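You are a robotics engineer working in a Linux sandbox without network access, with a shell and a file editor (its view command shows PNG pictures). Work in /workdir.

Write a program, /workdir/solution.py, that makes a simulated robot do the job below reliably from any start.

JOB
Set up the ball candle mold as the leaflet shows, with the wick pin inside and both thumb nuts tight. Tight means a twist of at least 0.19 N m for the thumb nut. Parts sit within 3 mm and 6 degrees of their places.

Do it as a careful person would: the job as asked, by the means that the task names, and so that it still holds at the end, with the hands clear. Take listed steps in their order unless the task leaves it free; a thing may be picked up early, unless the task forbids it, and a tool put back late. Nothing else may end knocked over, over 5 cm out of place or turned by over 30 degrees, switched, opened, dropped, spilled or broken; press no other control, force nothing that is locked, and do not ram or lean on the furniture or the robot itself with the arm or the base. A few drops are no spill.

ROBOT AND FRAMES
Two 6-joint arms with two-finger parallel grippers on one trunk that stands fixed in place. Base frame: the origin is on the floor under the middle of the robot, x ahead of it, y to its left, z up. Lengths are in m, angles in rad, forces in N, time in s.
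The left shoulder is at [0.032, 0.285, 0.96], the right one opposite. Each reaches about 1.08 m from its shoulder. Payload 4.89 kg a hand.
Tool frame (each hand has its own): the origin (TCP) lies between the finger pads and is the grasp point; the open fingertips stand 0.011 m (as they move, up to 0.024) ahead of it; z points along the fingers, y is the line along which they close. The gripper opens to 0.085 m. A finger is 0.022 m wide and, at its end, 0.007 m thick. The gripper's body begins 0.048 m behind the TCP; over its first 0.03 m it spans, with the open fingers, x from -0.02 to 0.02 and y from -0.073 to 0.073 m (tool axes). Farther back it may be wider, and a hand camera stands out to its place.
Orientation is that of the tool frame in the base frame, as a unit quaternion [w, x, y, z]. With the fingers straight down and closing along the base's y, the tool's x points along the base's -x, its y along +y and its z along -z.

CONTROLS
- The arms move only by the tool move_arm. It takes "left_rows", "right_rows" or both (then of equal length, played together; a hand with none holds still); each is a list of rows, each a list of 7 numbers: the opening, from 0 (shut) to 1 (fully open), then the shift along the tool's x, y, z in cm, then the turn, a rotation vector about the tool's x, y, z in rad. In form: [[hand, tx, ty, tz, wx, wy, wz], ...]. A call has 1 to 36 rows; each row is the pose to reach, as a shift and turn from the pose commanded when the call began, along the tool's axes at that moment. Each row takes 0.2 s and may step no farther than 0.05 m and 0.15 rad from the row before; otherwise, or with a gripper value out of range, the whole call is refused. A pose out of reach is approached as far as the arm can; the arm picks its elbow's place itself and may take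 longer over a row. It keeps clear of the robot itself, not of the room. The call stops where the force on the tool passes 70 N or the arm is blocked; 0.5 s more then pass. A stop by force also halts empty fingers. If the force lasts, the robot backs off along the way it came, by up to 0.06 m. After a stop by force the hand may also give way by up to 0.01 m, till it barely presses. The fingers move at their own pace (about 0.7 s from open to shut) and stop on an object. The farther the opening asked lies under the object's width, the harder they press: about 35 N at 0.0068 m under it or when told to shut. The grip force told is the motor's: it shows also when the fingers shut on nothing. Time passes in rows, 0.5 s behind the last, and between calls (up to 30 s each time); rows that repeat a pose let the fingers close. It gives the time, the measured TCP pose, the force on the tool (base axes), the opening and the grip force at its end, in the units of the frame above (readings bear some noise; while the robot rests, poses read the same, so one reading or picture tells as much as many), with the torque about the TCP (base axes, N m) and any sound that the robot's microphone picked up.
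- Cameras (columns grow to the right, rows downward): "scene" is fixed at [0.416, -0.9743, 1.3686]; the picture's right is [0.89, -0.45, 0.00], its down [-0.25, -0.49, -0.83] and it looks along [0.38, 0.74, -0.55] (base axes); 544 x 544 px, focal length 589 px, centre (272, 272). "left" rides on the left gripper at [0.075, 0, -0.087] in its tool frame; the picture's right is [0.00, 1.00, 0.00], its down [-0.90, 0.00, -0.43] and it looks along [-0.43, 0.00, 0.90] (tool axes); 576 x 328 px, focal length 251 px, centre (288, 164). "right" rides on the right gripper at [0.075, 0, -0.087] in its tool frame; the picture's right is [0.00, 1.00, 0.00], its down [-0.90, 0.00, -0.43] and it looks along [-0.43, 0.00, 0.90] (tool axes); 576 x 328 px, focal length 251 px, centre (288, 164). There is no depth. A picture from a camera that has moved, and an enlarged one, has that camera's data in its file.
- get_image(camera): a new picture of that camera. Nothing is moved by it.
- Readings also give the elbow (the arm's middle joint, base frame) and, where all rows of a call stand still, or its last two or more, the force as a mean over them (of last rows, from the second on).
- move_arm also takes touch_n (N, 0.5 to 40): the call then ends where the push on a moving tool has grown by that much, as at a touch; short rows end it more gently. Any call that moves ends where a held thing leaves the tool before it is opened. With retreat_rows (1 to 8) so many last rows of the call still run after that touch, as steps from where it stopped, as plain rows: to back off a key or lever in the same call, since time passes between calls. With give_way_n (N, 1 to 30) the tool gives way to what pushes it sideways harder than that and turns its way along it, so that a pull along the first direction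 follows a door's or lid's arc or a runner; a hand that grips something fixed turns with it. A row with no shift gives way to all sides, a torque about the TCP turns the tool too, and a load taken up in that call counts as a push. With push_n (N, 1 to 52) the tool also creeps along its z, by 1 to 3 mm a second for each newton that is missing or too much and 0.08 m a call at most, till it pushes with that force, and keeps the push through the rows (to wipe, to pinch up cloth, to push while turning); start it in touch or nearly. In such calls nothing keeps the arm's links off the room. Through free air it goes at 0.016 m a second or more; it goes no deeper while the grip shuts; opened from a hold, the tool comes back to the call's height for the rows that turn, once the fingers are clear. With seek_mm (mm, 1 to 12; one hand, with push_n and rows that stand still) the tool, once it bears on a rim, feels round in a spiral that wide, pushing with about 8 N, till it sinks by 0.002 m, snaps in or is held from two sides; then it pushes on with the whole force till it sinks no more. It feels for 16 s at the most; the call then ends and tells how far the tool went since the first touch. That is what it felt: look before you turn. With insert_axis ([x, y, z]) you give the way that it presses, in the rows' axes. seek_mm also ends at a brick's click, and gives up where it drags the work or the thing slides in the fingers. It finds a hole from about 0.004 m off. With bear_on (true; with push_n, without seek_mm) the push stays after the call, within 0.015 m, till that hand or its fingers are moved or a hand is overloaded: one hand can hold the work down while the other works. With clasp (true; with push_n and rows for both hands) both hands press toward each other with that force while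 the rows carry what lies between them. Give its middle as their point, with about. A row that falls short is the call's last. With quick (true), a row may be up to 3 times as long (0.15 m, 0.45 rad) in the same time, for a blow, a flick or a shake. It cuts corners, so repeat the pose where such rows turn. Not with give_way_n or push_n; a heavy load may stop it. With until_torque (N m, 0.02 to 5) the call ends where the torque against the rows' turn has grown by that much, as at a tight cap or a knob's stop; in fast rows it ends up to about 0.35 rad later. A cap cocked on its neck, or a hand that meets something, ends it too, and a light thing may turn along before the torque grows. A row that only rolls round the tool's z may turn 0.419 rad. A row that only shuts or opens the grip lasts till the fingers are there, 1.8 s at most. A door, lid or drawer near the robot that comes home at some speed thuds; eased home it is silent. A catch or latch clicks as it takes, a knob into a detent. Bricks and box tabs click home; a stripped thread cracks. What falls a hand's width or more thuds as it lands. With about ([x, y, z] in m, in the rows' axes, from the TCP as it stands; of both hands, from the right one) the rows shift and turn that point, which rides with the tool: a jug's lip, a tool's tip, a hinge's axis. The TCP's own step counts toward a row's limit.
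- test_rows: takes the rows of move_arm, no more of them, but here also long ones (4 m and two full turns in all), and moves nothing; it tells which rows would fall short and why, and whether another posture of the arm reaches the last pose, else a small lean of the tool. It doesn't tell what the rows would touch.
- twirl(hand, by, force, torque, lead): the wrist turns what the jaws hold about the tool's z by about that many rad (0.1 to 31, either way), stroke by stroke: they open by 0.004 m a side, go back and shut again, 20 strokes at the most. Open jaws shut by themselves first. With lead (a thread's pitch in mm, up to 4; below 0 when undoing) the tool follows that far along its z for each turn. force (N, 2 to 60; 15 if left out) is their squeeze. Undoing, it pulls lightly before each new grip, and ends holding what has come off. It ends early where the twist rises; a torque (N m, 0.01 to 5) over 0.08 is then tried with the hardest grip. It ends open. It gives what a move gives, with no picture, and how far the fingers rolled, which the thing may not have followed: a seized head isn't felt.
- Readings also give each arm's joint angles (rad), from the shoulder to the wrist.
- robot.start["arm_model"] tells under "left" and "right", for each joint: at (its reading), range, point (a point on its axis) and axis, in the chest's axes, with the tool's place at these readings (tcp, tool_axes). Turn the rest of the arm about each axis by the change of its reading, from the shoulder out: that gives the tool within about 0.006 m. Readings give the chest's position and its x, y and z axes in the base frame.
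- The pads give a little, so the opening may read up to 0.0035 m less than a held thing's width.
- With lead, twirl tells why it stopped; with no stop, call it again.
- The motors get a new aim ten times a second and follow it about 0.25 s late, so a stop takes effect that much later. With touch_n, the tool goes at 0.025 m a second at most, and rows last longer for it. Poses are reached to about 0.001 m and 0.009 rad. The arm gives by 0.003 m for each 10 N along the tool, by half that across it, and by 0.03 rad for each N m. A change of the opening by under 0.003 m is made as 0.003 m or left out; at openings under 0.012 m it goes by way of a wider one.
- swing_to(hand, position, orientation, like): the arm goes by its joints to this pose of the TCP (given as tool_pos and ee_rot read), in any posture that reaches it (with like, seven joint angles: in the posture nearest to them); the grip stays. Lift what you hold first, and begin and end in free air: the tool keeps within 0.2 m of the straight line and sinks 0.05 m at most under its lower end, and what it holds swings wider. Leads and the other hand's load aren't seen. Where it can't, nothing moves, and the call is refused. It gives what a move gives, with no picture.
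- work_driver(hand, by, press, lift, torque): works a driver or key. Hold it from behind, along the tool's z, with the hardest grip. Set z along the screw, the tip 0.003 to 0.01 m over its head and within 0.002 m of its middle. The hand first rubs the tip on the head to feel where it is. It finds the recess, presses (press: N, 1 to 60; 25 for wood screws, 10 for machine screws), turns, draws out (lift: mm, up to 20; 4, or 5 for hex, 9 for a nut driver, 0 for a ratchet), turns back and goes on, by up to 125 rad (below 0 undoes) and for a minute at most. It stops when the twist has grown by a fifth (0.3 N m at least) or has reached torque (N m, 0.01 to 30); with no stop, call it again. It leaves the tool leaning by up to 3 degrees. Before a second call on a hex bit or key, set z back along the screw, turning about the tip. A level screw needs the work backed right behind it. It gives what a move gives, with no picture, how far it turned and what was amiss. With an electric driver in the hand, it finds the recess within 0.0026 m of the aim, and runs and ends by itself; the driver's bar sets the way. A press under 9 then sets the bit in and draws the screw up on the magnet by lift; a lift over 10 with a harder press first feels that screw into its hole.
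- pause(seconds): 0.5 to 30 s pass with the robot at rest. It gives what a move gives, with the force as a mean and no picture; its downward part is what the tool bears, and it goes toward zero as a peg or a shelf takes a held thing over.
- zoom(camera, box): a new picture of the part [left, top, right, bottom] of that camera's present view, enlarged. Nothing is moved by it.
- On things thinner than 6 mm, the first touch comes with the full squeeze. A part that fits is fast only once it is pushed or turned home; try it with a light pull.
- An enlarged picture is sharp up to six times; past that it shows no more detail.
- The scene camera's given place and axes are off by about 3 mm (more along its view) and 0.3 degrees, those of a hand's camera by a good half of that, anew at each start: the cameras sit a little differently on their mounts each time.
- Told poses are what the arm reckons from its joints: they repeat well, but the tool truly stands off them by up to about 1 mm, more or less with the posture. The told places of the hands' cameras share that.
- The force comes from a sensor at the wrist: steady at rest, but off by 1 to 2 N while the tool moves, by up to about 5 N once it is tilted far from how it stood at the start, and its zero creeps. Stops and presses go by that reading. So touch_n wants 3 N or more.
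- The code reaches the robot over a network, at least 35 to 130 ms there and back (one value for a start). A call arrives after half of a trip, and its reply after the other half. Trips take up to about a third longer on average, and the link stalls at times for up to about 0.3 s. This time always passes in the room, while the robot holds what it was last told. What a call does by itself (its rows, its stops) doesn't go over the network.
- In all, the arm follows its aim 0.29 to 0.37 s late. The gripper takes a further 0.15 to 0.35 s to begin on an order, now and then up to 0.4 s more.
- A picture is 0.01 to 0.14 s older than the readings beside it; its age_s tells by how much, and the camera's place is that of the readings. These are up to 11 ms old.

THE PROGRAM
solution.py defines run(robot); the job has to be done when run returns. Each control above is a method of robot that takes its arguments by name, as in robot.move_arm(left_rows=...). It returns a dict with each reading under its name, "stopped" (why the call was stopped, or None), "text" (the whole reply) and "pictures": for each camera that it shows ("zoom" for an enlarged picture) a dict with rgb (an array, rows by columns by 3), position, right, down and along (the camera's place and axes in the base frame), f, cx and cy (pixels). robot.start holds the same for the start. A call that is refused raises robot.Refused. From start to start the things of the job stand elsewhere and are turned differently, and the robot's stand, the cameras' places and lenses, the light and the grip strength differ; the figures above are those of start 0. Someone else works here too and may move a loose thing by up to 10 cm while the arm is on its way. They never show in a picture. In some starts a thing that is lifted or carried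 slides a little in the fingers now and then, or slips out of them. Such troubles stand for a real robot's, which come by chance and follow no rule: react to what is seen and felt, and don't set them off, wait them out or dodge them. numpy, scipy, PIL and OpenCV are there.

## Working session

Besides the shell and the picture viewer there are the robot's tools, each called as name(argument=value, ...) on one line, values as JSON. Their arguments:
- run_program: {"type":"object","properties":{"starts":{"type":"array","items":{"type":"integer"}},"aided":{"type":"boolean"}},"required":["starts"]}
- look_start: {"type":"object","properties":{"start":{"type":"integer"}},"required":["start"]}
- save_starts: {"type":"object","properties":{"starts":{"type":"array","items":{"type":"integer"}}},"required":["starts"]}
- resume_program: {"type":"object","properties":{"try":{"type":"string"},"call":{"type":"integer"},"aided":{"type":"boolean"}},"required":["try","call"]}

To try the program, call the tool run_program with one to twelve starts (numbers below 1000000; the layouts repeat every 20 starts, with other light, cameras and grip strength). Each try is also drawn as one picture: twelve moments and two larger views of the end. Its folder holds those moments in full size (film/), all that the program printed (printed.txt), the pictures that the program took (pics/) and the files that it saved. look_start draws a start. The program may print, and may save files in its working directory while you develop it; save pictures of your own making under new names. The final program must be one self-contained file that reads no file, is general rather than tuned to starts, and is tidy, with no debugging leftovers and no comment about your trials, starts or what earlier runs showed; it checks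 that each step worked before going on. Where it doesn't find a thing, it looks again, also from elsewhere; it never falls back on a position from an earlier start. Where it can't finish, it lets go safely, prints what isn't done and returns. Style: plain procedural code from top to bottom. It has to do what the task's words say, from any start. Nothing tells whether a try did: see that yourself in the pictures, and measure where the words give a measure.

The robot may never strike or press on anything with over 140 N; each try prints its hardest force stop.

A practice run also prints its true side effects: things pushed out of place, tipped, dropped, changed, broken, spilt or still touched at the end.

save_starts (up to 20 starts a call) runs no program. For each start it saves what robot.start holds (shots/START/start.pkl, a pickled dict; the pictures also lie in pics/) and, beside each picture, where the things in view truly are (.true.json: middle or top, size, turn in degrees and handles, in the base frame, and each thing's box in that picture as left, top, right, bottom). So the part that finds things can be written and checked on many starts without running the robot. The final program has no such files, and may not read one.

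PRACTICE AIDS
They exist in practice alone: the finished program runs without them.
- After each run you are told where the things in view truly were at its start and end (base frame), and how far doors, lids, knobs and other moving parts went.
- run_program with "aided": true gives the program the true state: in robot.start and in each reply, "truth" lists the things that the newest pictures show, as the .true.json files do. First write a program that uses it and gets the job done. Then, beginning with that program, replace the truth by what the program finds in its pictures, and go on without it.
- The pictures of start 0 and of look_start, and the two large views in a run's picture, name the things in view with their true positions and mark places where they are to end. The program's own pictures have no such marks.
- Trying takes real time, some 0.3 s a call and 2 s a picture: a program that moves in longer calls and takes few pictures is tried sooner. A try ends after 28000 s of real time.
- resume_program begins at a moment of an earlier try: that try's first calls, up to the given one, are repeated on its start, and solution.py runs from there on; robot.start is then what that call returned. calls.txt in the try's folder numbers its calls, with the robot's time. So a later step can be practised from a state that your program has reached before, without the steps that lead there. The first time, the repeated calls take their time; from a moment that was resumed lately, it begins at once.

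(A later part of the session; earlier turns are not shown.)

```bash
cd /workdir; ls; wc -l src/*; cat build.py; ls runs 2>/dev/null | tail -30
```

```text
D.pkl
base.py
build.py
cl.py
dev.py
devtail.py
drops.py
dv.py
e1.py
e2.py
e3.py
e4.py
ed.py
endv.py
exp1.py
exp2.py
exp3.py
fails_cup.pkl
fails_dome.pkl
fails_first_nut.pkl
fails_gasket.pkl
fails_lower_half.pkl
fails_wick_pin.pkl
held.pkl
inject.py
lg.py
mont.py
o1.txt
o2.txt
off.pkl
old
pics
reach.py
rp.py
runs
s.sh
shots
show.py
solution.py
src
start0
t1.py
t10.py
t11.py
t12.py
t13.py
t14.py
t15.py
t16.py
t17.py
t18.py
t19.py
t2.py
t20.py
t21.py
t22.py
t23.py
t24.py
t3.py
t4.py
t5.py
t6.py
t7.py
t8.py
t9.py
v.sh
   99 src/a_head.py
  129 src/b_shapes.py
  330 src/c_vision.py
  179 src/d_arms.py
  253 src/e_sight.py
  277 src/f_plan.py
  352 src/g_job.py
 1619 total
import sys,glob
s=''.join(open(f).read() for f in sorted(glob.glob('/workdir/src/*.py')))
if 'final' not in sys.argv:
    s+=open('/workdir/devtail.py').read()
    for a in sys.argv[1:]: s+=open(a).read()
open('/workdir/solution.py','w').write(s); compile(s,'solution.py','exec'); print(len(s.split('\n')),'lines')
021_start61
021_start62
021_start63
021_start64
021_start65
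021_start66
021_start67
021_start68
022_start60
023_start69
023_start70
023_start71
023_start72
023_start73
023_start74
023_start75
023_start76
023_start77
023_start78
023_start79
024_start80
024_start81
024_start82
024_start83
024_start84
024_start85
024_start86
024_start87
024_start88
024_start89
```

```bash
cd /workdir; cat src/g_job.py
```

```text
# ---------------------------------------------------------------- handling the parts

def reach_for(robot, name, way):
    """Puts the open fingers round a part, looking at it from just above and again before they shut."""
    hand, arm, grip = way.hand, ARMS[way.hand], way.grip
    arm.grip, arm.held = grip, way.held
    MISSES.append(way.tool)
    travel(robot, hand, moved(way.tool, way.lift), grip.opening)
    before = THINGS[name]
    views = look_at(robot, [name])
    score, THINGS[name] = refine(views, name, before)
    if score < SURE:
        score, THINGS[name] = best_of([(score * 1.1, THINGS[name]), refine(views, name, before, 0.008)])
    tool = THINGS[name] @ np.linalg.inv(way.held)
    if score < FAIR or apart(before, THINGS[name])[0] > 0.006 or apart(before, THINGS[name])[1] > 0.25:
        raise Setback(f"the {name} is not where it was")
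    if not settle(robot, hand, moved(tool, way.back * 0.025)):
        raise Setback(f"the hand has met something over the {name}")
    to_touch = hand_balls(hand, tool, grip.width)[0][:4, 2].min() < BENCH + 0.004 \
        or collides(moved(tool, -UP * 0.002), grip.opening, skins([name]), MM)
    if not follow(robot, hand, [moved(tool, way.back * 0.008)], 0.004, touch_n=5):
        follow(robot, hand, [moved(tool, -way.back * 0.004 * to_touch)], 0.0015, touch_n=4)
    if (arm.tool - tool)[:3, 3] @ way.back > 0.0045:
        raise Setback(f"the fingers have met something on the way to the {name}")
    before = THINGS[name]
    score, THINGS[name] = refine(look_at(robot, [name]), name, before, 0.0015)
    if score < FAIR or apart(before, THINGS[name])[0] > 0.004:
        raise Setback(f"the {name} has moved")
    MISSES.pop()


def take(robot, name, way):
    """Grips a part and checks that the fingers hold it."""
    arm = ARMS[way.hand]
    reach_for(robot, name, way)
    MISSES.append(way.tool)
    set_fingers(robot, way.hand, max(0, way.grip.width - 0.011))
    if abs(arm.width - way.grip.width) > min(0.004, 0.6 * way.grip.width):
        raise Setback(f"the fingers have not got hold of the {name}")
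    MISSES.clear()
    arm.load, arm.held = name, np.linalg.inv(arm.tool) @ THINGS[name]
    arm.held[1, 3] -= to_base(arm.held, way.grip.point)[1]


def release(robot, hand):
    arm = ARMS[hand]
    THINGS[arm.load], arm.load = arm.tool @ arm.held, None
    set_fingers(robot, hand, arm.grip.opening)


def measure_load(robot, hand, bases):
    """Sees how the part now lies in the hand, and where the things are that it is to sit on. Tells whether the part
    could be made out."""
    arm, name = ARMS[hand], ARMS[hand].load
    guess = THINGS[name] = arm.tool @ arm.held
    views = look_at(robot, [name, *bases])
    for base in bases:
        score, place = best_of([refine(views, base, THINGS[base], slack, True) for slack in (0.0015, 0.004)])
        if score > FAIR:
            THINGS[base] = place
        elif base == "stand":
            raise Setback("the stand is not where it was")
    model, others = SHAPES[name], others_than(name)
    best, pivot = FAIR / 1.15, pose(to_base(guess, arm.grip.point), turn_between(np.eye(4), arm.tool))
    slips = [(0, 0, 1), (0, 0, 3)] + [(angle, sink, 2) for angle in (0, 0.15, -0.15, 0.3, -0.3, 0.5, -0.5)
                                      for sink in (0.003, 0.01)]
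    if name == "wick pin":
        slips += [(angle, sink * MM, 2) for sink in (-8, -16, 18, 26, 34, 42) for angle in (0, 0.15, -0.15)]
    for angle, sink, scale in slips:
        if best < SURE:
            start = moved(pivot @ pose(turn=(0, angle, 0)) @ np.linalg.inv(pivot) @ guess, -UP * sink)
            slack = scale * np.array([0.002, 0.0005, 0.002, 0.02, 0.06, 0.04])
            place, score = fit(views, model, start, slack, others, pivot, 60 * scale)
            if score > 1.15 * best and (scale == 1 or buried(model, place, others) < 0.08):
                best, THINGS[name] = score, place
    arm.held = np.linalg.inv(arm.tool) @ THINGS[name]
    return best > FAIR


def carry(robot, hand, place):
    """Takes the held part to that pose, feeling its way. Where it meets something, it looks how the part now
    lies in the hand and goes on by another way."""
    arm = ARMS[hand]
    for _ in range(4):
        start, end = arm.tool, place @ np.linalg.inv(arm.held)
        path = way_across(hand, start, end, arm.width, arm.load, arm.held)
        if path is None:
            raise Setback(f"there is no clear way for the {arm.load}")
        if path[0, 2, 3] > start[2, 3] + 0.002 and follow(robot, hand, path[:1], 0.005, touch_n=10):
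            raise Setback(f"the {arm.load} is held back")
        if not follow(robot, hand, path[1:], touch_n=6) and settle(robot, hand, end):
            return
        follow(robot, hand, [moved(arm.tool, UP * 0.012)], 0.005, touch_n=10)
        measure_load(robot, hand, [])
    raise Setback(f"the {arm.load} keeps meeting something")


def line_up(robot, hand, goal, height, bases):
    """Brings the held part, by sight, to that height straight over the goal, or with none over its seat. Gives
    the tool's pose with the part down there, or None if it has met something."""
    arm, name = ARMS[hand], ARMS[hand].load
    for _ in range(5):
        if not measure_load(robot, hand, bases):
            raise Setback(f"the {name} cannot be made out in the hand")
        place = nearest_alike(name, THINGS[name], moved(seat(name), UP * release_gap(name)) if goal is None else goal)
        tool = place @ np.linalg.inv(arm.held)
        if not np.isfinite(strain(hand, np.array([tool, moved(tool, UP * height)]), arm.width, 0.816)).all() \
                or collides(moved(tool, UP * 0.003), arm.width, skins([name]), 0) \
                or name in NUTS and goal is None and tool[2, 2] > -0.99:
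            raise Setback(f"the {name} lies badly in the hand")
        distance, angle = apart(THINGS[name], moved(place, UP * height))
        if not settle(robot, hand, moved(tool, UP * height)):
            return None
        if distance < 0.004 and angle < 0.06:
            return tool
    raise Setback(f"the {name} keeps shifting in the hand")


def set_down(robot, hand, goal):
    """Sets the held part down on the bench."""
    carry(robot, hand, moved(goal, UP * 0.02))
    tool = line_up(robot, hand, goal, 0.02, [])
    if tool is None:
        raise Setback(f"the {ARMS[hand].load} has met something over the bench")
    follow(robot, hand, [moved(tool, -UP * 0.004)], 0.0015, touch_n=4)
    release(robot, hand)


def nudge(robot, hand, tool, shift, on_top):
    """Slides a part that cannot be gripped where it lies a little way into the open."""
    MISSES.append(tool)
    travel(robot, hand, moved(tool, UP * 0.04), 0)
    if settle(robot, hand, moved(tool, UP * 0.012)):
        follow(robot, hand, [moved(tool, -UP * (0.008 if on_top else 0.001))], 0.0015, touch_n=4)
        follow(robot, hand, [moved(ARMS[hand].tool, shift - UP * MM * on_top)], 0.003, touch_n=7)
    go_home(robot, hand)


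def start_thread(robot, hand):
    """Turns the held nut on the stud's tip under a light push. Tells whether it then withstands a light pull."""
    arm = ARMS[hand]
    start, axis = arm.tool, pose((arm.tool @ arm.held)[:3, 3])
    turning = axis @ spin(-np.arange(18) * 0.125) @ np.linalg.inv(axis) @ start
    follow(robot, hand, turning[1:], push_n=4)
    height = arm.tool[2, 3]
    follow(robot, hand, [moved(arm.tool, UP * 0.012)], 0.001, touch_n=6)
    if arm.tool[2, 3] < height + 0.007:
        return True
    follow(robot, hand, moved(turning[::-1], UP * 0.012))
    return False


def put_in_seat(robot, hand, goal):
    """Lowers the held part into its seat by touch, and lets go once it is seen or felt to sit there. A part that
    goes over the pin is lined up above the pin first, and taken up there again if it meets something."""
    arm, name = ARMS[hand], ARMS[hand].load
    bases, top, entry = list(dict.fromkeys(["stand", SEATS[name][3]])), coming_height(name), SEATS[name][2] + 0.006
    carry(robot, hand, moved(goal, UP * top))
    height = top
    for attempt in range(6):
        tool = line_up(robot, hand, None, height, bases)
        if tool is not None and height > entry + 0.01:
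            height = entry
            tool = line_up(robot, hand, None, entry, bases) if settle(robot, hand, moved(tool, UP * entry)) else None
        if tool is None:
            height = top
        else:
            if attempt:
                tool = moved(tool, 0.8 * MM * spin(2.4 * attempt)[:3, 0])
                settle(robot, hand, moved(tool, UP * height))
            follow(robot, hand, [moved(tool, -UP * (0.001 if release_gap(name) else 0.004))], 0.0015, touch_n=4)
            if start_thread(robot, hand) if name in NUTS else measure_load(robot, hand, bases) \
                    and is_seated(name, min(0.004, 0.7 * SEATS[name][2]) + release_gap(name)):
                return release(robot, hand)
        rise = goal[2, 3] + height - (arm.tool @ arm.held)[2, 3]
        follow(robot, hand, [moved(arm.tool, UP * max(rise, 0.006))], 0.005, touch_n=15)
    raise Setback(f"the {name} will not go into its seat")


def spare_spot(hand):
    """A free place on the bench for what the hand holds, upright if it nearly is, that the hand can reach."""
    arm, name = ARMS[hand], ARMS[hand].load
    place = arm.tool @ arm.held
    turns = [nearest_alike(name, place, np.eye(4))] * (tilt_of(place) < 0.6) + [place]
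    for turn in turns:
        goals, costs = free_spots(name, spin(np.linspace(-1, 1, 5)) @ pose(turn=turn_between(np.eye(4), turn)))
        goals = moved(goals, UP * release_gap(name))
        tools = goals @ np.linalg.inv(arm.held)
        costs = costs + strain(hand, moved(tools, UP * 0.02), arm.grip.opening)
        for k in np.argsort(costs)[:np.isfinite(costs).sum()]:
            if not collides(moved(tools[k], UP * 0.01), arm.grip.opening, skins([name]), 0.003) \
                    and way_across(hand, arm.tool, moved(tools[k], UP * 0.02), arm.width, name, arm.held) is not None:
                return goals[k]
    raise Setback(f"there is no room for the {name}")


def let_go(robot, hand):
    """After a setback: puts down what the hand still holds, on the free bench if it can, and goes home."""
    arm = ARMS[hand]
    if arm.load:
        try:
            measure_load(robot, hand, [])
            carry(robot, hand, moved(spare_spot(hand), UP * 0.02))
            measure_load(robot, hand, [])
        except Setback as why:
            print(f"Setback: {why}")
    if arm.load:
        THINGS[arm.load], name, arm.load = arm.tool @ arm.held, arm.load, None
        lowest = to_base(THINGS[name], SHAPES[name].skin)[:, 2].min()
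        follow(robot, hand, [moved(arm.tool, UP * (BENCH - 0.005 - lowest))], 0.002, touch_n=4)
        THINGS[name] = arm.tool @ arm.held
    if arm.grip and arm.opening < arm.grip.width:
        set_fingers(robot, hand, arm.grip.opening)
    try:
        go_home(robot, hand)
    except Setback:
        above = moved(arm.tool, [-0.03, 0, 0.1])
        follow(robot, hand, glide(hand, above, home(hand), 0), touch_n=15)
        set_fingers(robot, hand, OPEN)


# ---------------------------------------------------------------- the job

def parts_over(name, place):
    """The later parts that lie over a part at that place, or close beside it."""
    points, found = to_base(place, SHAPES[name].skin), []
    for other in [other for other in PARTS[PARTS.index(name) + 1:] if other in THINGS]:
        skin = to_base(THINGS[other], SHAPES[other].skin)
        distance, nearest = cKDTree(points[:, :2]).query(skin[:, :2])
        if ((distance < 0.004) & (skin[:, 2] > points[nearest, 2])).any():
            found.append(other)
    return found


def make_sure_of(robot, name):
    if not is_sure(name) or tilt_of(THINGS[name]) > 0.15:
        look_closer(robot, name)
    THINGS[name] = squared(name, THINGS[name])


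def move_part(robot, name):
    """Takes a part to its seat, or, where that can't be done as it lies, to a better place on the bench. Later
    parts that lie on it or on its seat are set aside first. One that cannot be gripped is nudged."""
    in_way = parts_over(name, seat(name))
    if not in_way:
        make_sure_of(robot, name)
        if is_seated(name, 0.002):
            return
        in_way = parts_over(name, THINGS[name])
    if in_way:
        name = in_way[-1]
        make_sure_of(robot, name)
    options = holds(name)
    to_seat = None if in_way else plan_to_seat(name, options)
    way = to_seat or plan_on_bench(name, options)
    keeps_failing = len(MISSES) % 4 == 3 and tilt_of(THINGS[name]) > 0.15
    push = (keeps_failing or not way) and plan_nudge(name)
    if push:
        nudge(robot, *push)
    elif way:
        take(robot, name, way)
        (put_in_seat if to_seat else set_down)(robot, way.hand, way.goal)
        go_home(robot, way.hand)
    else:
        raise Setback(f"there is no way to take the {name}")


def slide_stand(robot, seated):
    """Slides the stand nearer, holding it by the lower half or the dome, if its studs are hard to reach."""
    handle = "dome" if "dome" in seated else "lower half" if seated == ["lower half"] else None
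    allowed, give = (0.001, 0.007) if handle == "dome" else (-0.002, 0.003)
    way = handle and stud_excess(THINGS["stand"]) > allowed and plan_stand_move(handle, seated)
    if not way:
        return False
    arm = ARMS[way.hand]
    take(robot, handle, way)
    arm.load, start, end = None, arm.tool, way.goal @ np.linalg.inv(arm.held)
    shift, turn = (end - start)[:3, 3] * [1, 1, 0], turn_between(start, end) * UP
    play = give * unit(shift), 0.02 * unit(turn)
    follow(robot, way.hand, [moved(start, shift + play[0], turn + play[1])], 0.003, touch_n=25)
    set_fingers(robot, way.hand, way.grip.opening)
    stand = arm.tool @ np.linalg.inv(start) @ THINGS["stand"]
    THINGS["stand"] = pose(np.append(stand[:2, 3], BENCH), turn_between(np.eye(4), stand) * UP)
    move_with_stand(seated)
    go_home(robot, way.hand)
    return True


def tighten(robot, name):
    """Turns a nut till it takes the twist. Tells whether it did and was seen to be down before."""
    way = plan(name, holds(name), THINGS[name][None], np.zeros(1), 0, to_turn=True)
    if not way:
        raise Setback(f"the {name} cannot be reached")
    reach_for(robot, name, way)
    gap, rolled = THINGS[name][2, 3] - BENCH - NUT_DOWN, 0
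    for angle, twist in [(18, TWIST)] * round(gap / PITCH / 2.6) + [(8, TWIST), (8, LEAST_TWIST), (8, LEAST_TWIST)]:
        reply = note(robot.twirl(hand=way.hand, by=angle, lead=PITCH / MM, torque=twist))
        rolled += abs(reply["fingers rolled"])
        if reply["stopped"]:
            break
    THINGS[name] = moved(THINGS[name], -UP * min(rolled / (2 * np.pi) * PITCH, gap))
    go_home(robot, way.hand)
    if "torque asked for" not in (reply["stopped"] or ""):
        raise Setback(f"the {name} does not take the twist")
    if gap > 0.0025 and rolled < 2:
        raise Setback(f"the {name} has seized before it is down")
    return gap <= 0.0025


def run(robot):
    THINGS.clear()
    SIGHTINGS.clear()
    MISSES.clear()
    SHAPES.update(make_shapes())
    for hand in SIDES:
        ARMS[hand] = SimpleNamespace(offset=np.zeros(3), home_offset=np.zeros(3), mount=np.eye(4), opening=OPEN,
                                     load=None, grip=None)
    note(robot.start)
    for hand, arm in ARMS.items():
        picture = robot.start["pictures"][hand]
        arm.lens, arm.f = np.linalg.inv(arm.tool) @ camera_of(picture), picture["f"]
        arm.frame = np.array(picture["rgb"].shape[1::-1], float)
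    calibrated, seated, loose, setbacks = False, [], list(NUTS), []
    for _ in range(60):
        try:
            for hand in ARMS:
                go_home(robot, hand)
            if not calibrated:
                calibrate(robot)
                calibrated = True
            seated = survey(robot, seated, [name for name in NUTS if name not in loose])
            missing = [name for name in PARTS if name not in seated]
            if loose and slide_stand(robot, seated):
                continue
            if loose and missing in ([], ["cup"]):
                loose = loose[1:] + ([] if tighten(robot, loose[0]) else loose[:1])
            elif missing:
                move_part(robot, missing[0])
            else:
                print("The mold is set up.")
                return
        except (Setback, robot.Refused) as why:
            print(f"Setback: {why}")
            setbacks.append(str(why))
            for hand in ARMS:
                let_go(robot, hand)
        if len(MISSES) > 15 or setbacks and setbacks.count(setbacks[-1]) > 8:
            break
    print("Not done:", ", ".join([f"placing the {name}" for name in PARTS if name not in seated]
                                 + [f"tightening the {name}" for name in loose]))
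```

```bash
cd /workdir; cat src/a_head.py src/f_plan.py
```

```text
"""Sets up the ball candle mold: lower half, wick pin, gasket, dome, two thumb nuts, pouring cup.

Parts are found by fitting their outlines to the hand cameras' pictures. Each is measured again in
the hand, lowered by touch and checked in its place; one that has moved or fallen is sought anew.
Poses are 4 x 4 matrices in the base frame. A part's own z axis points up as it sits in the mold.
"""
import itertools
from types import SimpleNamespace

import cv2
import numpy as np
from scipy import ndimage
from scipy.spatial import cKDTree
from scipy.spatial.transform import Rotation

MM = 0.001
UP = np.array([0.0, 0.0, 1.0])
BENCH, BENCH_FRONT, BENCH_END, WALL = 0.74, 0.70, 0.244, 0.998
REGIONS = [((BENCH_FRONT, -0.05), (WALL, 0.25)), ((BENCH_FRONT, -0.295), (WALL, -0.03))]  # the bench's halves
SIDES = {"left": 1, "right": -1}
OPEN = 0.085
STUD, PIN_TIP = 0.055, 0.125  # from the middle of the stand's foot
NUT_DOWN, PITCH = 0.055, 0.001  # height of a tight nut over the bench, and its thread's lead
TWIST, LEAST_TWIST = 0.27, 0.23  # N m: what a nut is given, and what will do where the fingers slip before that
STEEP = 0.5  # the fingers point downward by at least this share
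AIM_ERROR = 0.0007  # rad, of a hand's camera
SURE, FAIR = 0.5, 0.33  # shares of a thing's edges that a picture has to show

# The leaflet's order. For each part: its seat along and above the stand, the height over the seat at
# which it first meets something, and the thing that centres it.
SEATS = {"lower half": (0, 0.014, 0.018, "stand"), "wick pin": (0, 0.0175, 0.004, "lower half"),
         "gasket": (0, 0.048, 0.014, "stand"), "dome": (0, 0.051, 0.011, "stand"),
         "first nut": (STUD, 0.061, 0.001, "stand"), "second nut": (-STUD, 0.061, 0.001, "stand"),
         "cup": (0, 0.085, 0.008, "dome")}
PARTS, NUTS = list(SEATS), ["first nut", "second nut"]
EASIEST_FIRST = ["board", "gasket", "cup", *NUTS, "dome", "lower half", "wick pin"]

RNG = np.random.default_rng(0)
ARMS, SHAPES, THINGS = {}, {}, {}  # each arm's state, each thing's model and its pose as last seen
HOME_VIEWS = {}  # the newest views of each half of the bench
SIGHTINGS = {}  # for each thing, the views in which it was last surely seen and its pose there
MISSES = []  # tool poses at which a grip has failed since the last one that held


class Setback(Exception):
    """A step has gone wrong: time to look again and go on from what is there."""


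# ---------------------------------------------------------------- poses

def pose(position=(0, 0, 0), turn=(0, 0, 0)):
    """The pose with that position and that rotation vector; many of either give many poses."""
    position, turn = np.broadcast_arrays(np.array(position, float), np.array(turn, float))
    result = np.zeros(turn.shape[:-1] + (4, 4)) + np.eye(4)
    result[..., :3, :3] = Rotation.from_rotvec(turn.reshape(-1, 3).copy()).as_matrix().reshape(turn.shape + (3,))
    result[..., :3, 3] = position
    return result


def spin(angle):
    return pose(turn=np.multiply.outer(angle, UP))


def pointing(position, heading, lean):
    """The tool's pose with its fingers down, leaning by that angle toward that heading."""
    return pose(position) @ spin(heading) @ pose(turn=np.multiply.outer(np.pi - lean, [0, 1, 0]))


def moved(old, shift=(0, 0, 0), turn=(0, 0, 0)):
    """A pose shifted, and turned about its own origin, along the base axes."""
    result = pose(shift, turn) @ old
    result[..., :3, 3] = old[..., :3, 3] + shift
    return result


def to_base(frame, points):
    return points @ frame[:3, :3].T + frame[:3, 3]


def to_frame(frame, points):
    return (points - frame[:3, 3]) @ frame[:3, :3]


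def unit(vectors):
    return vectors / (np.linalg.norm(vectors, axis=-1, keepdims=True) + 1e-12)


def turn_between(a, b):
    """The rotation vector, in base axes, that takes pose a to pose b."""
    return Rotation.from_matrix(b[:3, :3] @ a[:3, :3].T).as_rotvec()


def apart(a, b):
    """The distance and the angle between two poses."""
    return np.linalg.norm(b[:3, 3] - a[:3, 3]), np.linalg.norm(turn_between(a, b))


def tilt_of(frame):
    return float(np.arccos(np.clip(frame[2, 2], -1, 1)))


# ---------------------------------------------------------------- choosing how to hold a part and where to take it

def pinch(frame, headings, width, opening, depth, extra=0):
    """A way to grip a part: the fingers come along the z axis of that frame on it, at one of the headings and
    with that opening, till their tips are so deep past it, and shut on that width. Extra counts against it."""
    return SimpleNamespace(frame=frame, point=frame[:3, 3], headings=headings, width=width, opening=opening,
                           depth=depth, extra=extra)


def grips(name):
    all_round, across = np.arange(24) * np.pi / 12, np.array([0, np.pi])
    beside_ears = np.add.outer(across, np.radians([-50, -35, -18, 0, 18, 35, 50])).ravel()
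    flange = pose(UP * {"lower half": 0.032, "dome": 0.002}.get(name, 0.0015))
    ears = [flange @ pose((x, 0, 0)) for x in (-0.054, 0.054)]
    rim = [flange @ spin(angle) @ pose((0, 0.0335, 0)) for angle in beside_ears[[0, 2, 4, 6, 7, 9, 11, 13]]]
    thin = name == "gasket"
    edges = [pinch(at, across, 0.02, 0.034, 0.004, 0 if thin else 4) for at in ears] \
        + [pinch(at, across, 0.011 if thin else 0.013, 0.025, 0.004, 1.5 if thin else 4) for at in rim]
    faces = [pinch(at @ pose(turn=(-np.pi / 2, 0, 0)), across, 0.004, 0.02, 0.0005, 5) for at in rim] \
        + [pinch(at @ pose(turn=(np.pi / 2, 0, 0)), across, 0.004, 0.02, 0.002, 5) for at in ears]
    if name == "lower half":
        return [pinch(flange, beside_ears, 0.078, OPEN, 0.009), pinch(pose(UP * 0.004), all_round, 0.034, 0.05, 0.003),
                *edges, *faces]
    if name == "dome":
        return [pinch(pose(UP * 0.038), all_round, 0.024, 0.04, 0.006),
                pinch(flange, beside_ears, 0.078, OPEN, 0.004, 2), *edges[:2], *faces]
    if name == "wick pin":
        return [pinch(pose(UP * z), all_round, 0.003, 0.025, 0.01, extra)
                for z, extra in ((0.065, 0), (0.04, 0.5), (0.09, 1))]
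    if name == "cup":
        walls = [spin(angle) @ pose((0, 0.0214, 0.032)) for angle in all_round]
        return [pinch(pose(UP * 0.03), all_round, 0.048, 0.062, 0.009),
                pinch(pose(UP * 0.004), all_round, 0.0166, 0.03, 0.003, 2),
                *[pinch(at, across, 0.0052, 0.016, 0.002, 5) for at in walls]]
    if name in NUTS:
        return [pinch(pose(UP * 0.021), all_round, 0.025, 0.04, 0.0055),
                pinch(pose(UP * 0.004), all_round, 0.014, 0.028, 0.003, 2),
                pinch(pose(UP * 0.013, (np.pi / 2, 0, 0)), across, 0.026, 0.04, 0.003, 2)]
    return edges + faces


def narrowed(grip):
    """The same grip with the fingers barely open, for a tight place."""
    return pinch(grip.frame, grip.headings, grip.width, max(grip.width + 0.007, 0.013), grip.depth, grip.extra + 1.5)


def grasps(grip, place):
    """Tool poses for that grip on a part at that place, and their costs. Some are raised, or hold it at the
    pads' edges, to keep off what lies near."""
    leans = np.append([0, 0.13, 0.26], np.arange(0.42, np.pi, 0.177))
    heading, lean, rise, aside = (values.ravel() for values in np.meshgrid(
        grip.headings, np.append(leans, -leans[1:]), np.array([0, 1.5, 3, 4.5, 6.5, 8.5, 10.5, 12.5]) * MM,
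        [0, -0.007, 0.007]))
    tools = place @ grip.frame @ pointing((0, 0, 0), heading, lean) @ pose(UP * (grip.depth - fingertip(grip.width)))
    shift = rise[:, None] * tools[:, 2, :3] * [1, 0, 1] + np.outer(aside, [1, 0, 0])
    overlap = grip.depth + shift[:, 2]
    good = (tools[:, 2, 2] < -STEEP) & (np.abs(shift[:, 0]) < 0.0095) & (overlap > -0.6 * MM)
    cost = grip.extra + 2 * np.minimum(lean ** 2, 1) + 200 * rise + 300 * np.abs(aside) + np.exp(-overlap / MM)
    tools = tools[good] @ pose(shift[good])
    return tools, cost[good] + missed(tools) + RNG.uniform(0, 0.1, len(tools))


def missed(tools):
    """What counts against tool poses for being like those that have failed."""
    scale = np.array([1, 1, 1, 60])
    return sum(2.5 * np.exp(-((tools - miss) ** 2 * scale ** 2).sum((-1, -2))) for miss in MISSES)


def hand_fits(tool, grip, part, around, back=UP):
    """Whether the hand can come over the part from that direction, and shut on it, without touching anything else."""
    way_in = [back * out + UP * rise for out, rise in ((0, 0.0015), (0.008, 0), (0.016, 0), (0.025, 0), (0.025, 0.015),
                                                       (0.025, 0.035))]
    return not (collides(moved(tool, UP * 1.5 * MM), grip.width, around, 1.5 * MM)
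                or collides(tool, grip.width + 0.004, part, 0)
                or any(collides(moved(tool, shift), grip.opening, points, 1.5 * MM)
                       for shift in way_in for points in (part, around)))


def grip_risk(option, part, around):
    """What counts against a hold: that the hand does not fit there, or that its fingers, shut a little too low,
    would pinch something else along with the part."""
    if not hand_fits(option.tool, option.grip, part, around, option.back):
        return np.inf
    lower = moved(option.tool, -UP * 0.002)
    return 5 * (collides(lower, option.grip.width, around, MM) and not collides(lower, option.grip.opening, around, MM))


def holds(name):
    """The ways in which either hand can reach a part, easiest first. It comes from above or along its fingers."""
    place, options = THINGS[name], []
    top = to_base(place, SHAPES[name].skin)[:, 2].max()
    for hand, grip in itertools.product(ARMS, grips(name) + [narrowed(grip) for grip in grips(name)]):
        tools, costs = grasps(grip, place)
        costs = costs + strain(hand, tools, grip.opening)
        tools, costs = tools[np.isfinite(costs)], costs[np.isfinite(costs)]
        rises = np.maximum(top + fingertip(grip.width) - tools[:, 2:3, 3] - 0.005, 0.005)
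        for extra, backs in ((0, np.tile(UP, (len(tools), 1))), (1.5, -tools[:, :3, 2])):
            lifts = 0.025 * backs + UP * rises
            totals = costs + extra + strain(hand, moved(tools, lifts), grip.opening, 0.815)
            options += [SimpleNamespace(cost=totals[k], hand=hand, grip=grip, tool=tools[k], back=backs[k],
                                        lift=lifts[k], risk=None) for k in np.flatnonzero(np.isfinite(totals))]
    return sorted(options, key=lambda option: option.cost)


def plan(name, options, goals, goal_costs, height, riders=(), to_turn=False):
    """The easiest of those ways to take a part to one of the goals, coming from that height over it, or None.
    With riders it is slid together with them; a part that is to be turned there is held along its axis."""
    place, skin = THINGS[name], SHAPES[name].skin
    around, staying, ways = skins([name]), skins([name, *riders]), []
    around = around[np.linalg.norm(around - place[:3, 3], axis=1) < 0.25]
    for option in options:
        if len(ways) > 5 and option.cost + goal_costs.min() > min(way.cost for way in ways) + 0.5:
            break
        hand, grip, held = option.hand, option.grip, np.linalg.inv(option.tool) @ place
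        usable = goals[:, 2, :3] @ held[2, :3] < -(0.9995 if to_turn else STEEP)
        if not usable.any() or to_turn and abs(held[0, 3]) > 0.002:
            continue
        if option.risk is None:
            option.risk = grip_risk(option, to_base(place, skin), around)
        if np.isinf(option.risk):
            continue
        places, ends = goals[usable], goals[usable] @ np.linalg.inv(held)
        totals = option.cost + option.risk + goal_costs[usable] + strain(hand, ends, grip.opening) \
            + strain(hand, moved(ends, UP * height), grip.width, 0.813)
        if to_turn:
            totals[np.abs(posture(hand, ends)[1] + 0.6) > 1.2] = np.inf
        for k in np.argsort(totals)[:min(12, np.isfinite(totals).sum())]:
            if hand_fits(ends[k], grip, to_base(places[k], skin), staying):
                ways.append(SimpleNamespace(**{**vars(option), "cost": totals[k]}, held=held, goal=places[k],
                                            end=moved(ends[k], UP * height)))
                break
    for way in sorted(ways, key=lambda way: way.cost)[:25]:
        can_come = way_across(way.hand, home(way.hand), moved(way.tool, way.lift), way.grip.opening) is not None
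        if can_come and (riders or not height
                         or way_across(way.hand, way.tool, way.end, way.grip.width, name, way.held) is not None):
            return way
    return None


def free_room(points, without):
    """How far, seen from above, points are from the bench's borders and from the known things."""
    free = np.pad(np.ones((146, 270), bool), 1)

    def cells(spots):
        index = np.int32((spots[..., :2] - [BENCH_FRONT, -0.3]) / 0.002).clip(0, np.array(free.shape) - 1)
        return index[..., 0], index[..., 1]

    free[cells(skins(without))] = False
    return 0.002 * ndimage.distance_transform_edt(free)[cells(points)]


def free_spots(name, turns):
    """Poses on the free bench for a part turned in each of those ways, and what speaks against each. The right
    hand should reach them well, and some of them the left one too. What may roll keeps well off the front edge."""
    model, goals, costs = SHAPES[name], [], []
    grid = np.mgrid[BENCH_FRONT + 0.03:WALL - 0.06:0.01, -0.26:0.22:0.01].reshape(2, -1).T
    left, right = (posture(hand, pointing(np.insert(grid, 2, 0.81, 1), 0, 0))[0] for hand in SIDES)
    awkward = 3 * np.linalg.norm(grid - [0.78, -0.03], axis=1) + 150 * np.maximum(right - 0.785, 0) \
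        + 80 * np.maximum(grid[:, 1] - 0.04, 0) * (name in NUTS)
    for turn in turns:
        points = to_base(turn, model.skin - model.middle)
        room = free_room(grid[:, None] + points[:150, :2], [name]).min(1)
        cost = awkward + 0.03 / (room + MM) + RNG.uniform(0, 0.3, len(grid))
        cost[(room < 0.008) | (grid[:, 0] < BENCH_FRONT + 0.05 * (tilt_of(turn) > 0.1))] = np.inf
        for k in {*np.argsort(cost)[:3], *np.argsort(cost + 100 * np.maximum(left - 0.79, 0))[:3]}:
            goals.append(pose([*grid[k], BENCH - points[:, 2].min()]) @ turn @ pose(-model.middle))
            costs.append(cost[k])
    return np.array(goals), np.array(costs)


def righted(place, tilt):
    """The turns, at all headings, that a part has once it is tipped up the shortest way till that tilt is left."""
    turn, headings = pose(turn=turn_between(np.eye(4), place)), spin(np.arange(24) * np.pi / 12)
    axes = headings[::3, :3, 0] if tilt_of(place) > 2.9 else [unit(np.cross(place[:3, 2], UP))]
    return np.vstack([headings @ pose(turn=axis * (tilt_of(place) - tilt)) @ turn for axis in axes])


def plan_on_bench(name, options):
    """A way to put a part on the free bench so that it is easier to take: upright, or so nearly that it rights
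    itself; else on its side with its top toward the robot; else, from upside down, on its side anyhow; else,
    from a tight place, as it lies. None where there is no way."""
    place, model = THINGS[name], SHAPES[name]
    tilt, side = tilt_of(place), model.rests[0] if model.rests else 0
    choices = [righted(place, 0), righted(place, model.topples / 2), righted(place, model.topples * 0.75)]
    if tilt > model.topples:
        lying = [righted(place, side + more) for more in (0, 0.3)[:1 + (tilt > side + 0.5)]]
        choices += [turns[turns[:, 0, 2] < -0.8 * np.hypot(*turns[:, :2, 2].T)] for turns in lying]
        choices += lying * (tilt > side + 0.5) + [righted(place, tilt)]
    for turns in choices:
        goals, costs = free_spots(name, turns)
        way = plan(name, options, moved(goals, UP * release_gap(name)), costs, 0.02)
        if way:
            return way
    return None


def slide_costs(name, shifts):
    """What speaks against sliding a part by each of the shifts: things in its way, and little room at the end."""
    points, around, costs = to_base(THINGS[name], SHAPES[name].skin[:300]), skins([name]), []
    tall = cKDTree(np.vstack([[[0, 0]], around[around[:, 2] > points[:, 2].min() + 0.003, :2]]))
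    for shift in shifts:
        swept = np.vstack([points + UP * 1.5 * MM + share * shift for share in np.linspace(0.1, 1, 8)])
        rubbing = sum(in_core(model, to_frame(at, swept)).mean() for model, at in others_than(name))
        x, y, _ = points.mean(0) + shift
        outside = np.maximum([x - WALL + 0.1, BENCH_FRONT + 0.05 - x, -0.22 - y, y - 0.2], 0).sum()
        costs.append(300 * rubbing + 150 * outside - 100 * min(tall.query((points + shift)[:, :2])[0].mean(), 0.05))
    return costs


def plan_nudge(name):
    """A way to bring a part into the open with the shut fingertips, pushing from behind or dragging from on top.
    None where there is none."""
    points, around = to_base(THINGS[name], SHAPES[name].skin), skins([name])
    middle, low, top = points.mean(0), points[:, 2].min(), points[:, 2].max()
    heading, lean = (values.ravel() for values in np.meshgrid(np.arange(12) * np.pi / 6, [0, 0.3, -0.3, 0.6, -0.6]))
    tips = pointing(np.outer(0.011 * np.abs(np.sin(lean)), UP), heading, lean) @ pose(-UP * fingertip(0))
    ways, options = spin(np.arange(16) * np.pi / 8)[:, :3, 0], []
    for way, cost in zip(ways, slide_costs(name, 0.03 * ways)):
        side = np.cross(way, UP)
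        back = ((middle - points[np.abs((points - middle) @ side) < 0.008]) @ way).max(initial=0)
        starts = [((middle - (back + gap) * way + offset * side) * [1, 1, 0] + UP * z, abs(gap), 300 * abs(offset))
                  for gap, offset in ((0.01, 0), (0.015, 0), (-0.025, 0), (0.012, 0.01), (0.012, -0.01))
                  for z in (low + MM, (low + top) / 2)]
        starts += [(point + UP * MM, 0, 2) for point in points[points[:, 2] > top - MM][:4]]
        for (start, gap, extra), hand in itertools.product(starts, ARMS):
            tools, shift = moved(tips, start), (0.03 + gap) * way
            costs = cost + extra + lean ** 2 + missed(tools) + RNG.uniform(0, 0.3, len(tools)) \
                + sum(strain(hand, moved(tools, step), 0) for step in (0 * UP, shift, UP * 0.04))
            options += [(costs[k], hand, tools[k], shift, gap == 0) for k in np.flatnonzero(np.isfinite(costs))]
    around = around[np.linalg.norm(around - middle, axis=1) < 0.25]
    for _, hand, tool, shift, on_top in sorted(options, key=lambda option: option[0]):
        stroke = moved(tool, UP * 1.5 * MM + np.outer([0.3, 0.6, 1], shift))
        if hand_fits(tool, SimpleNamespace(width=0, opening=0), points, around) \
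                and not any(collides(step, 0, around, MM) for step in stroke) \
                and way_across(hand, home(hand), moved(tool, UP * 0.04), 0) is not None:
            return hand, tool, shift, on_top
    return None


def release_gap(name):
    """The thin gasket is let go from a little above its place, since the fingertips reach below it."""
    return 0.005 * (name == "gasket")


def coming_height(name):
    """From how high over its seat a part is lowered."""
    _, height, entry, _ = SEATS[name]
    return (PIN_TIP - height if name in ("gasket", "dome", "cup") else entry) + 0.01


def plan_to_seat(name, options):
    turns = spin(np.arange(24) * np.pi / 12 if SHAPES[name].is_round else np.array([0, np.pi]))
    goals = moved(seat(name), UP * release_gap(name)) @ turns
    return plan(name, options, goals, np.zeros(len(goals)), coming_height(name), to_turn=name in NUTS)


def stud_excess(stands):
    """By how much the studs lie too far off for the right hand to work on them upright, or too near the wall."""
    studs = (stands[..., None, :, :] @ pose([(STUD, 0, 0.105), (-STUD, 0, 0.105)]))[..., :3, 3]
    return np.maximum(posture("right", pointing(studs, 0, 0))[0] - 0.806, studs[..., 0] - WALL + 0.104).max(-1)


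def plan_stand_move(handle, riders):
    """The least slide of the stand, held by that part, that brings both studs well within reach, or None."""
    stand = THINGS["stand"]
    x, y, angle = np.mgrid[-0.14:0.001:0.004, -0.08:0.081:0.004, -0.9:0.91:0.05].reshape(3, -1)
    stands = moved(stand, np.column_stack([x, y, 0 * x]), np.outer(angle, UP))
    room = np.full(len(stands), np.inf)
    for point in along(level(oblong(-75, 75, -45, 45), 0), 10)[0] * MM:
        room = np.minimum(room, free_room(stands[:, :3, :3] @ point + stands[:, :3, 3], ["stand", *riders]))
    cost = (np.hypot(x, y) / 0.045) ** 4 + (angle / 0.45) ** 4 + 0.002 / (room + MM)
    cost[(room < 0.006) | (stud_excess(stands) > -0.006)] = np.inf
    best = np.argsort(cost)[:5]
    goals = stands[best] @ np.linalg.inv(stand) @ THINGS[handle]
    return plan(handle, holds(handle), goals, cost[best], 0.03, ["stand", *riders])
```

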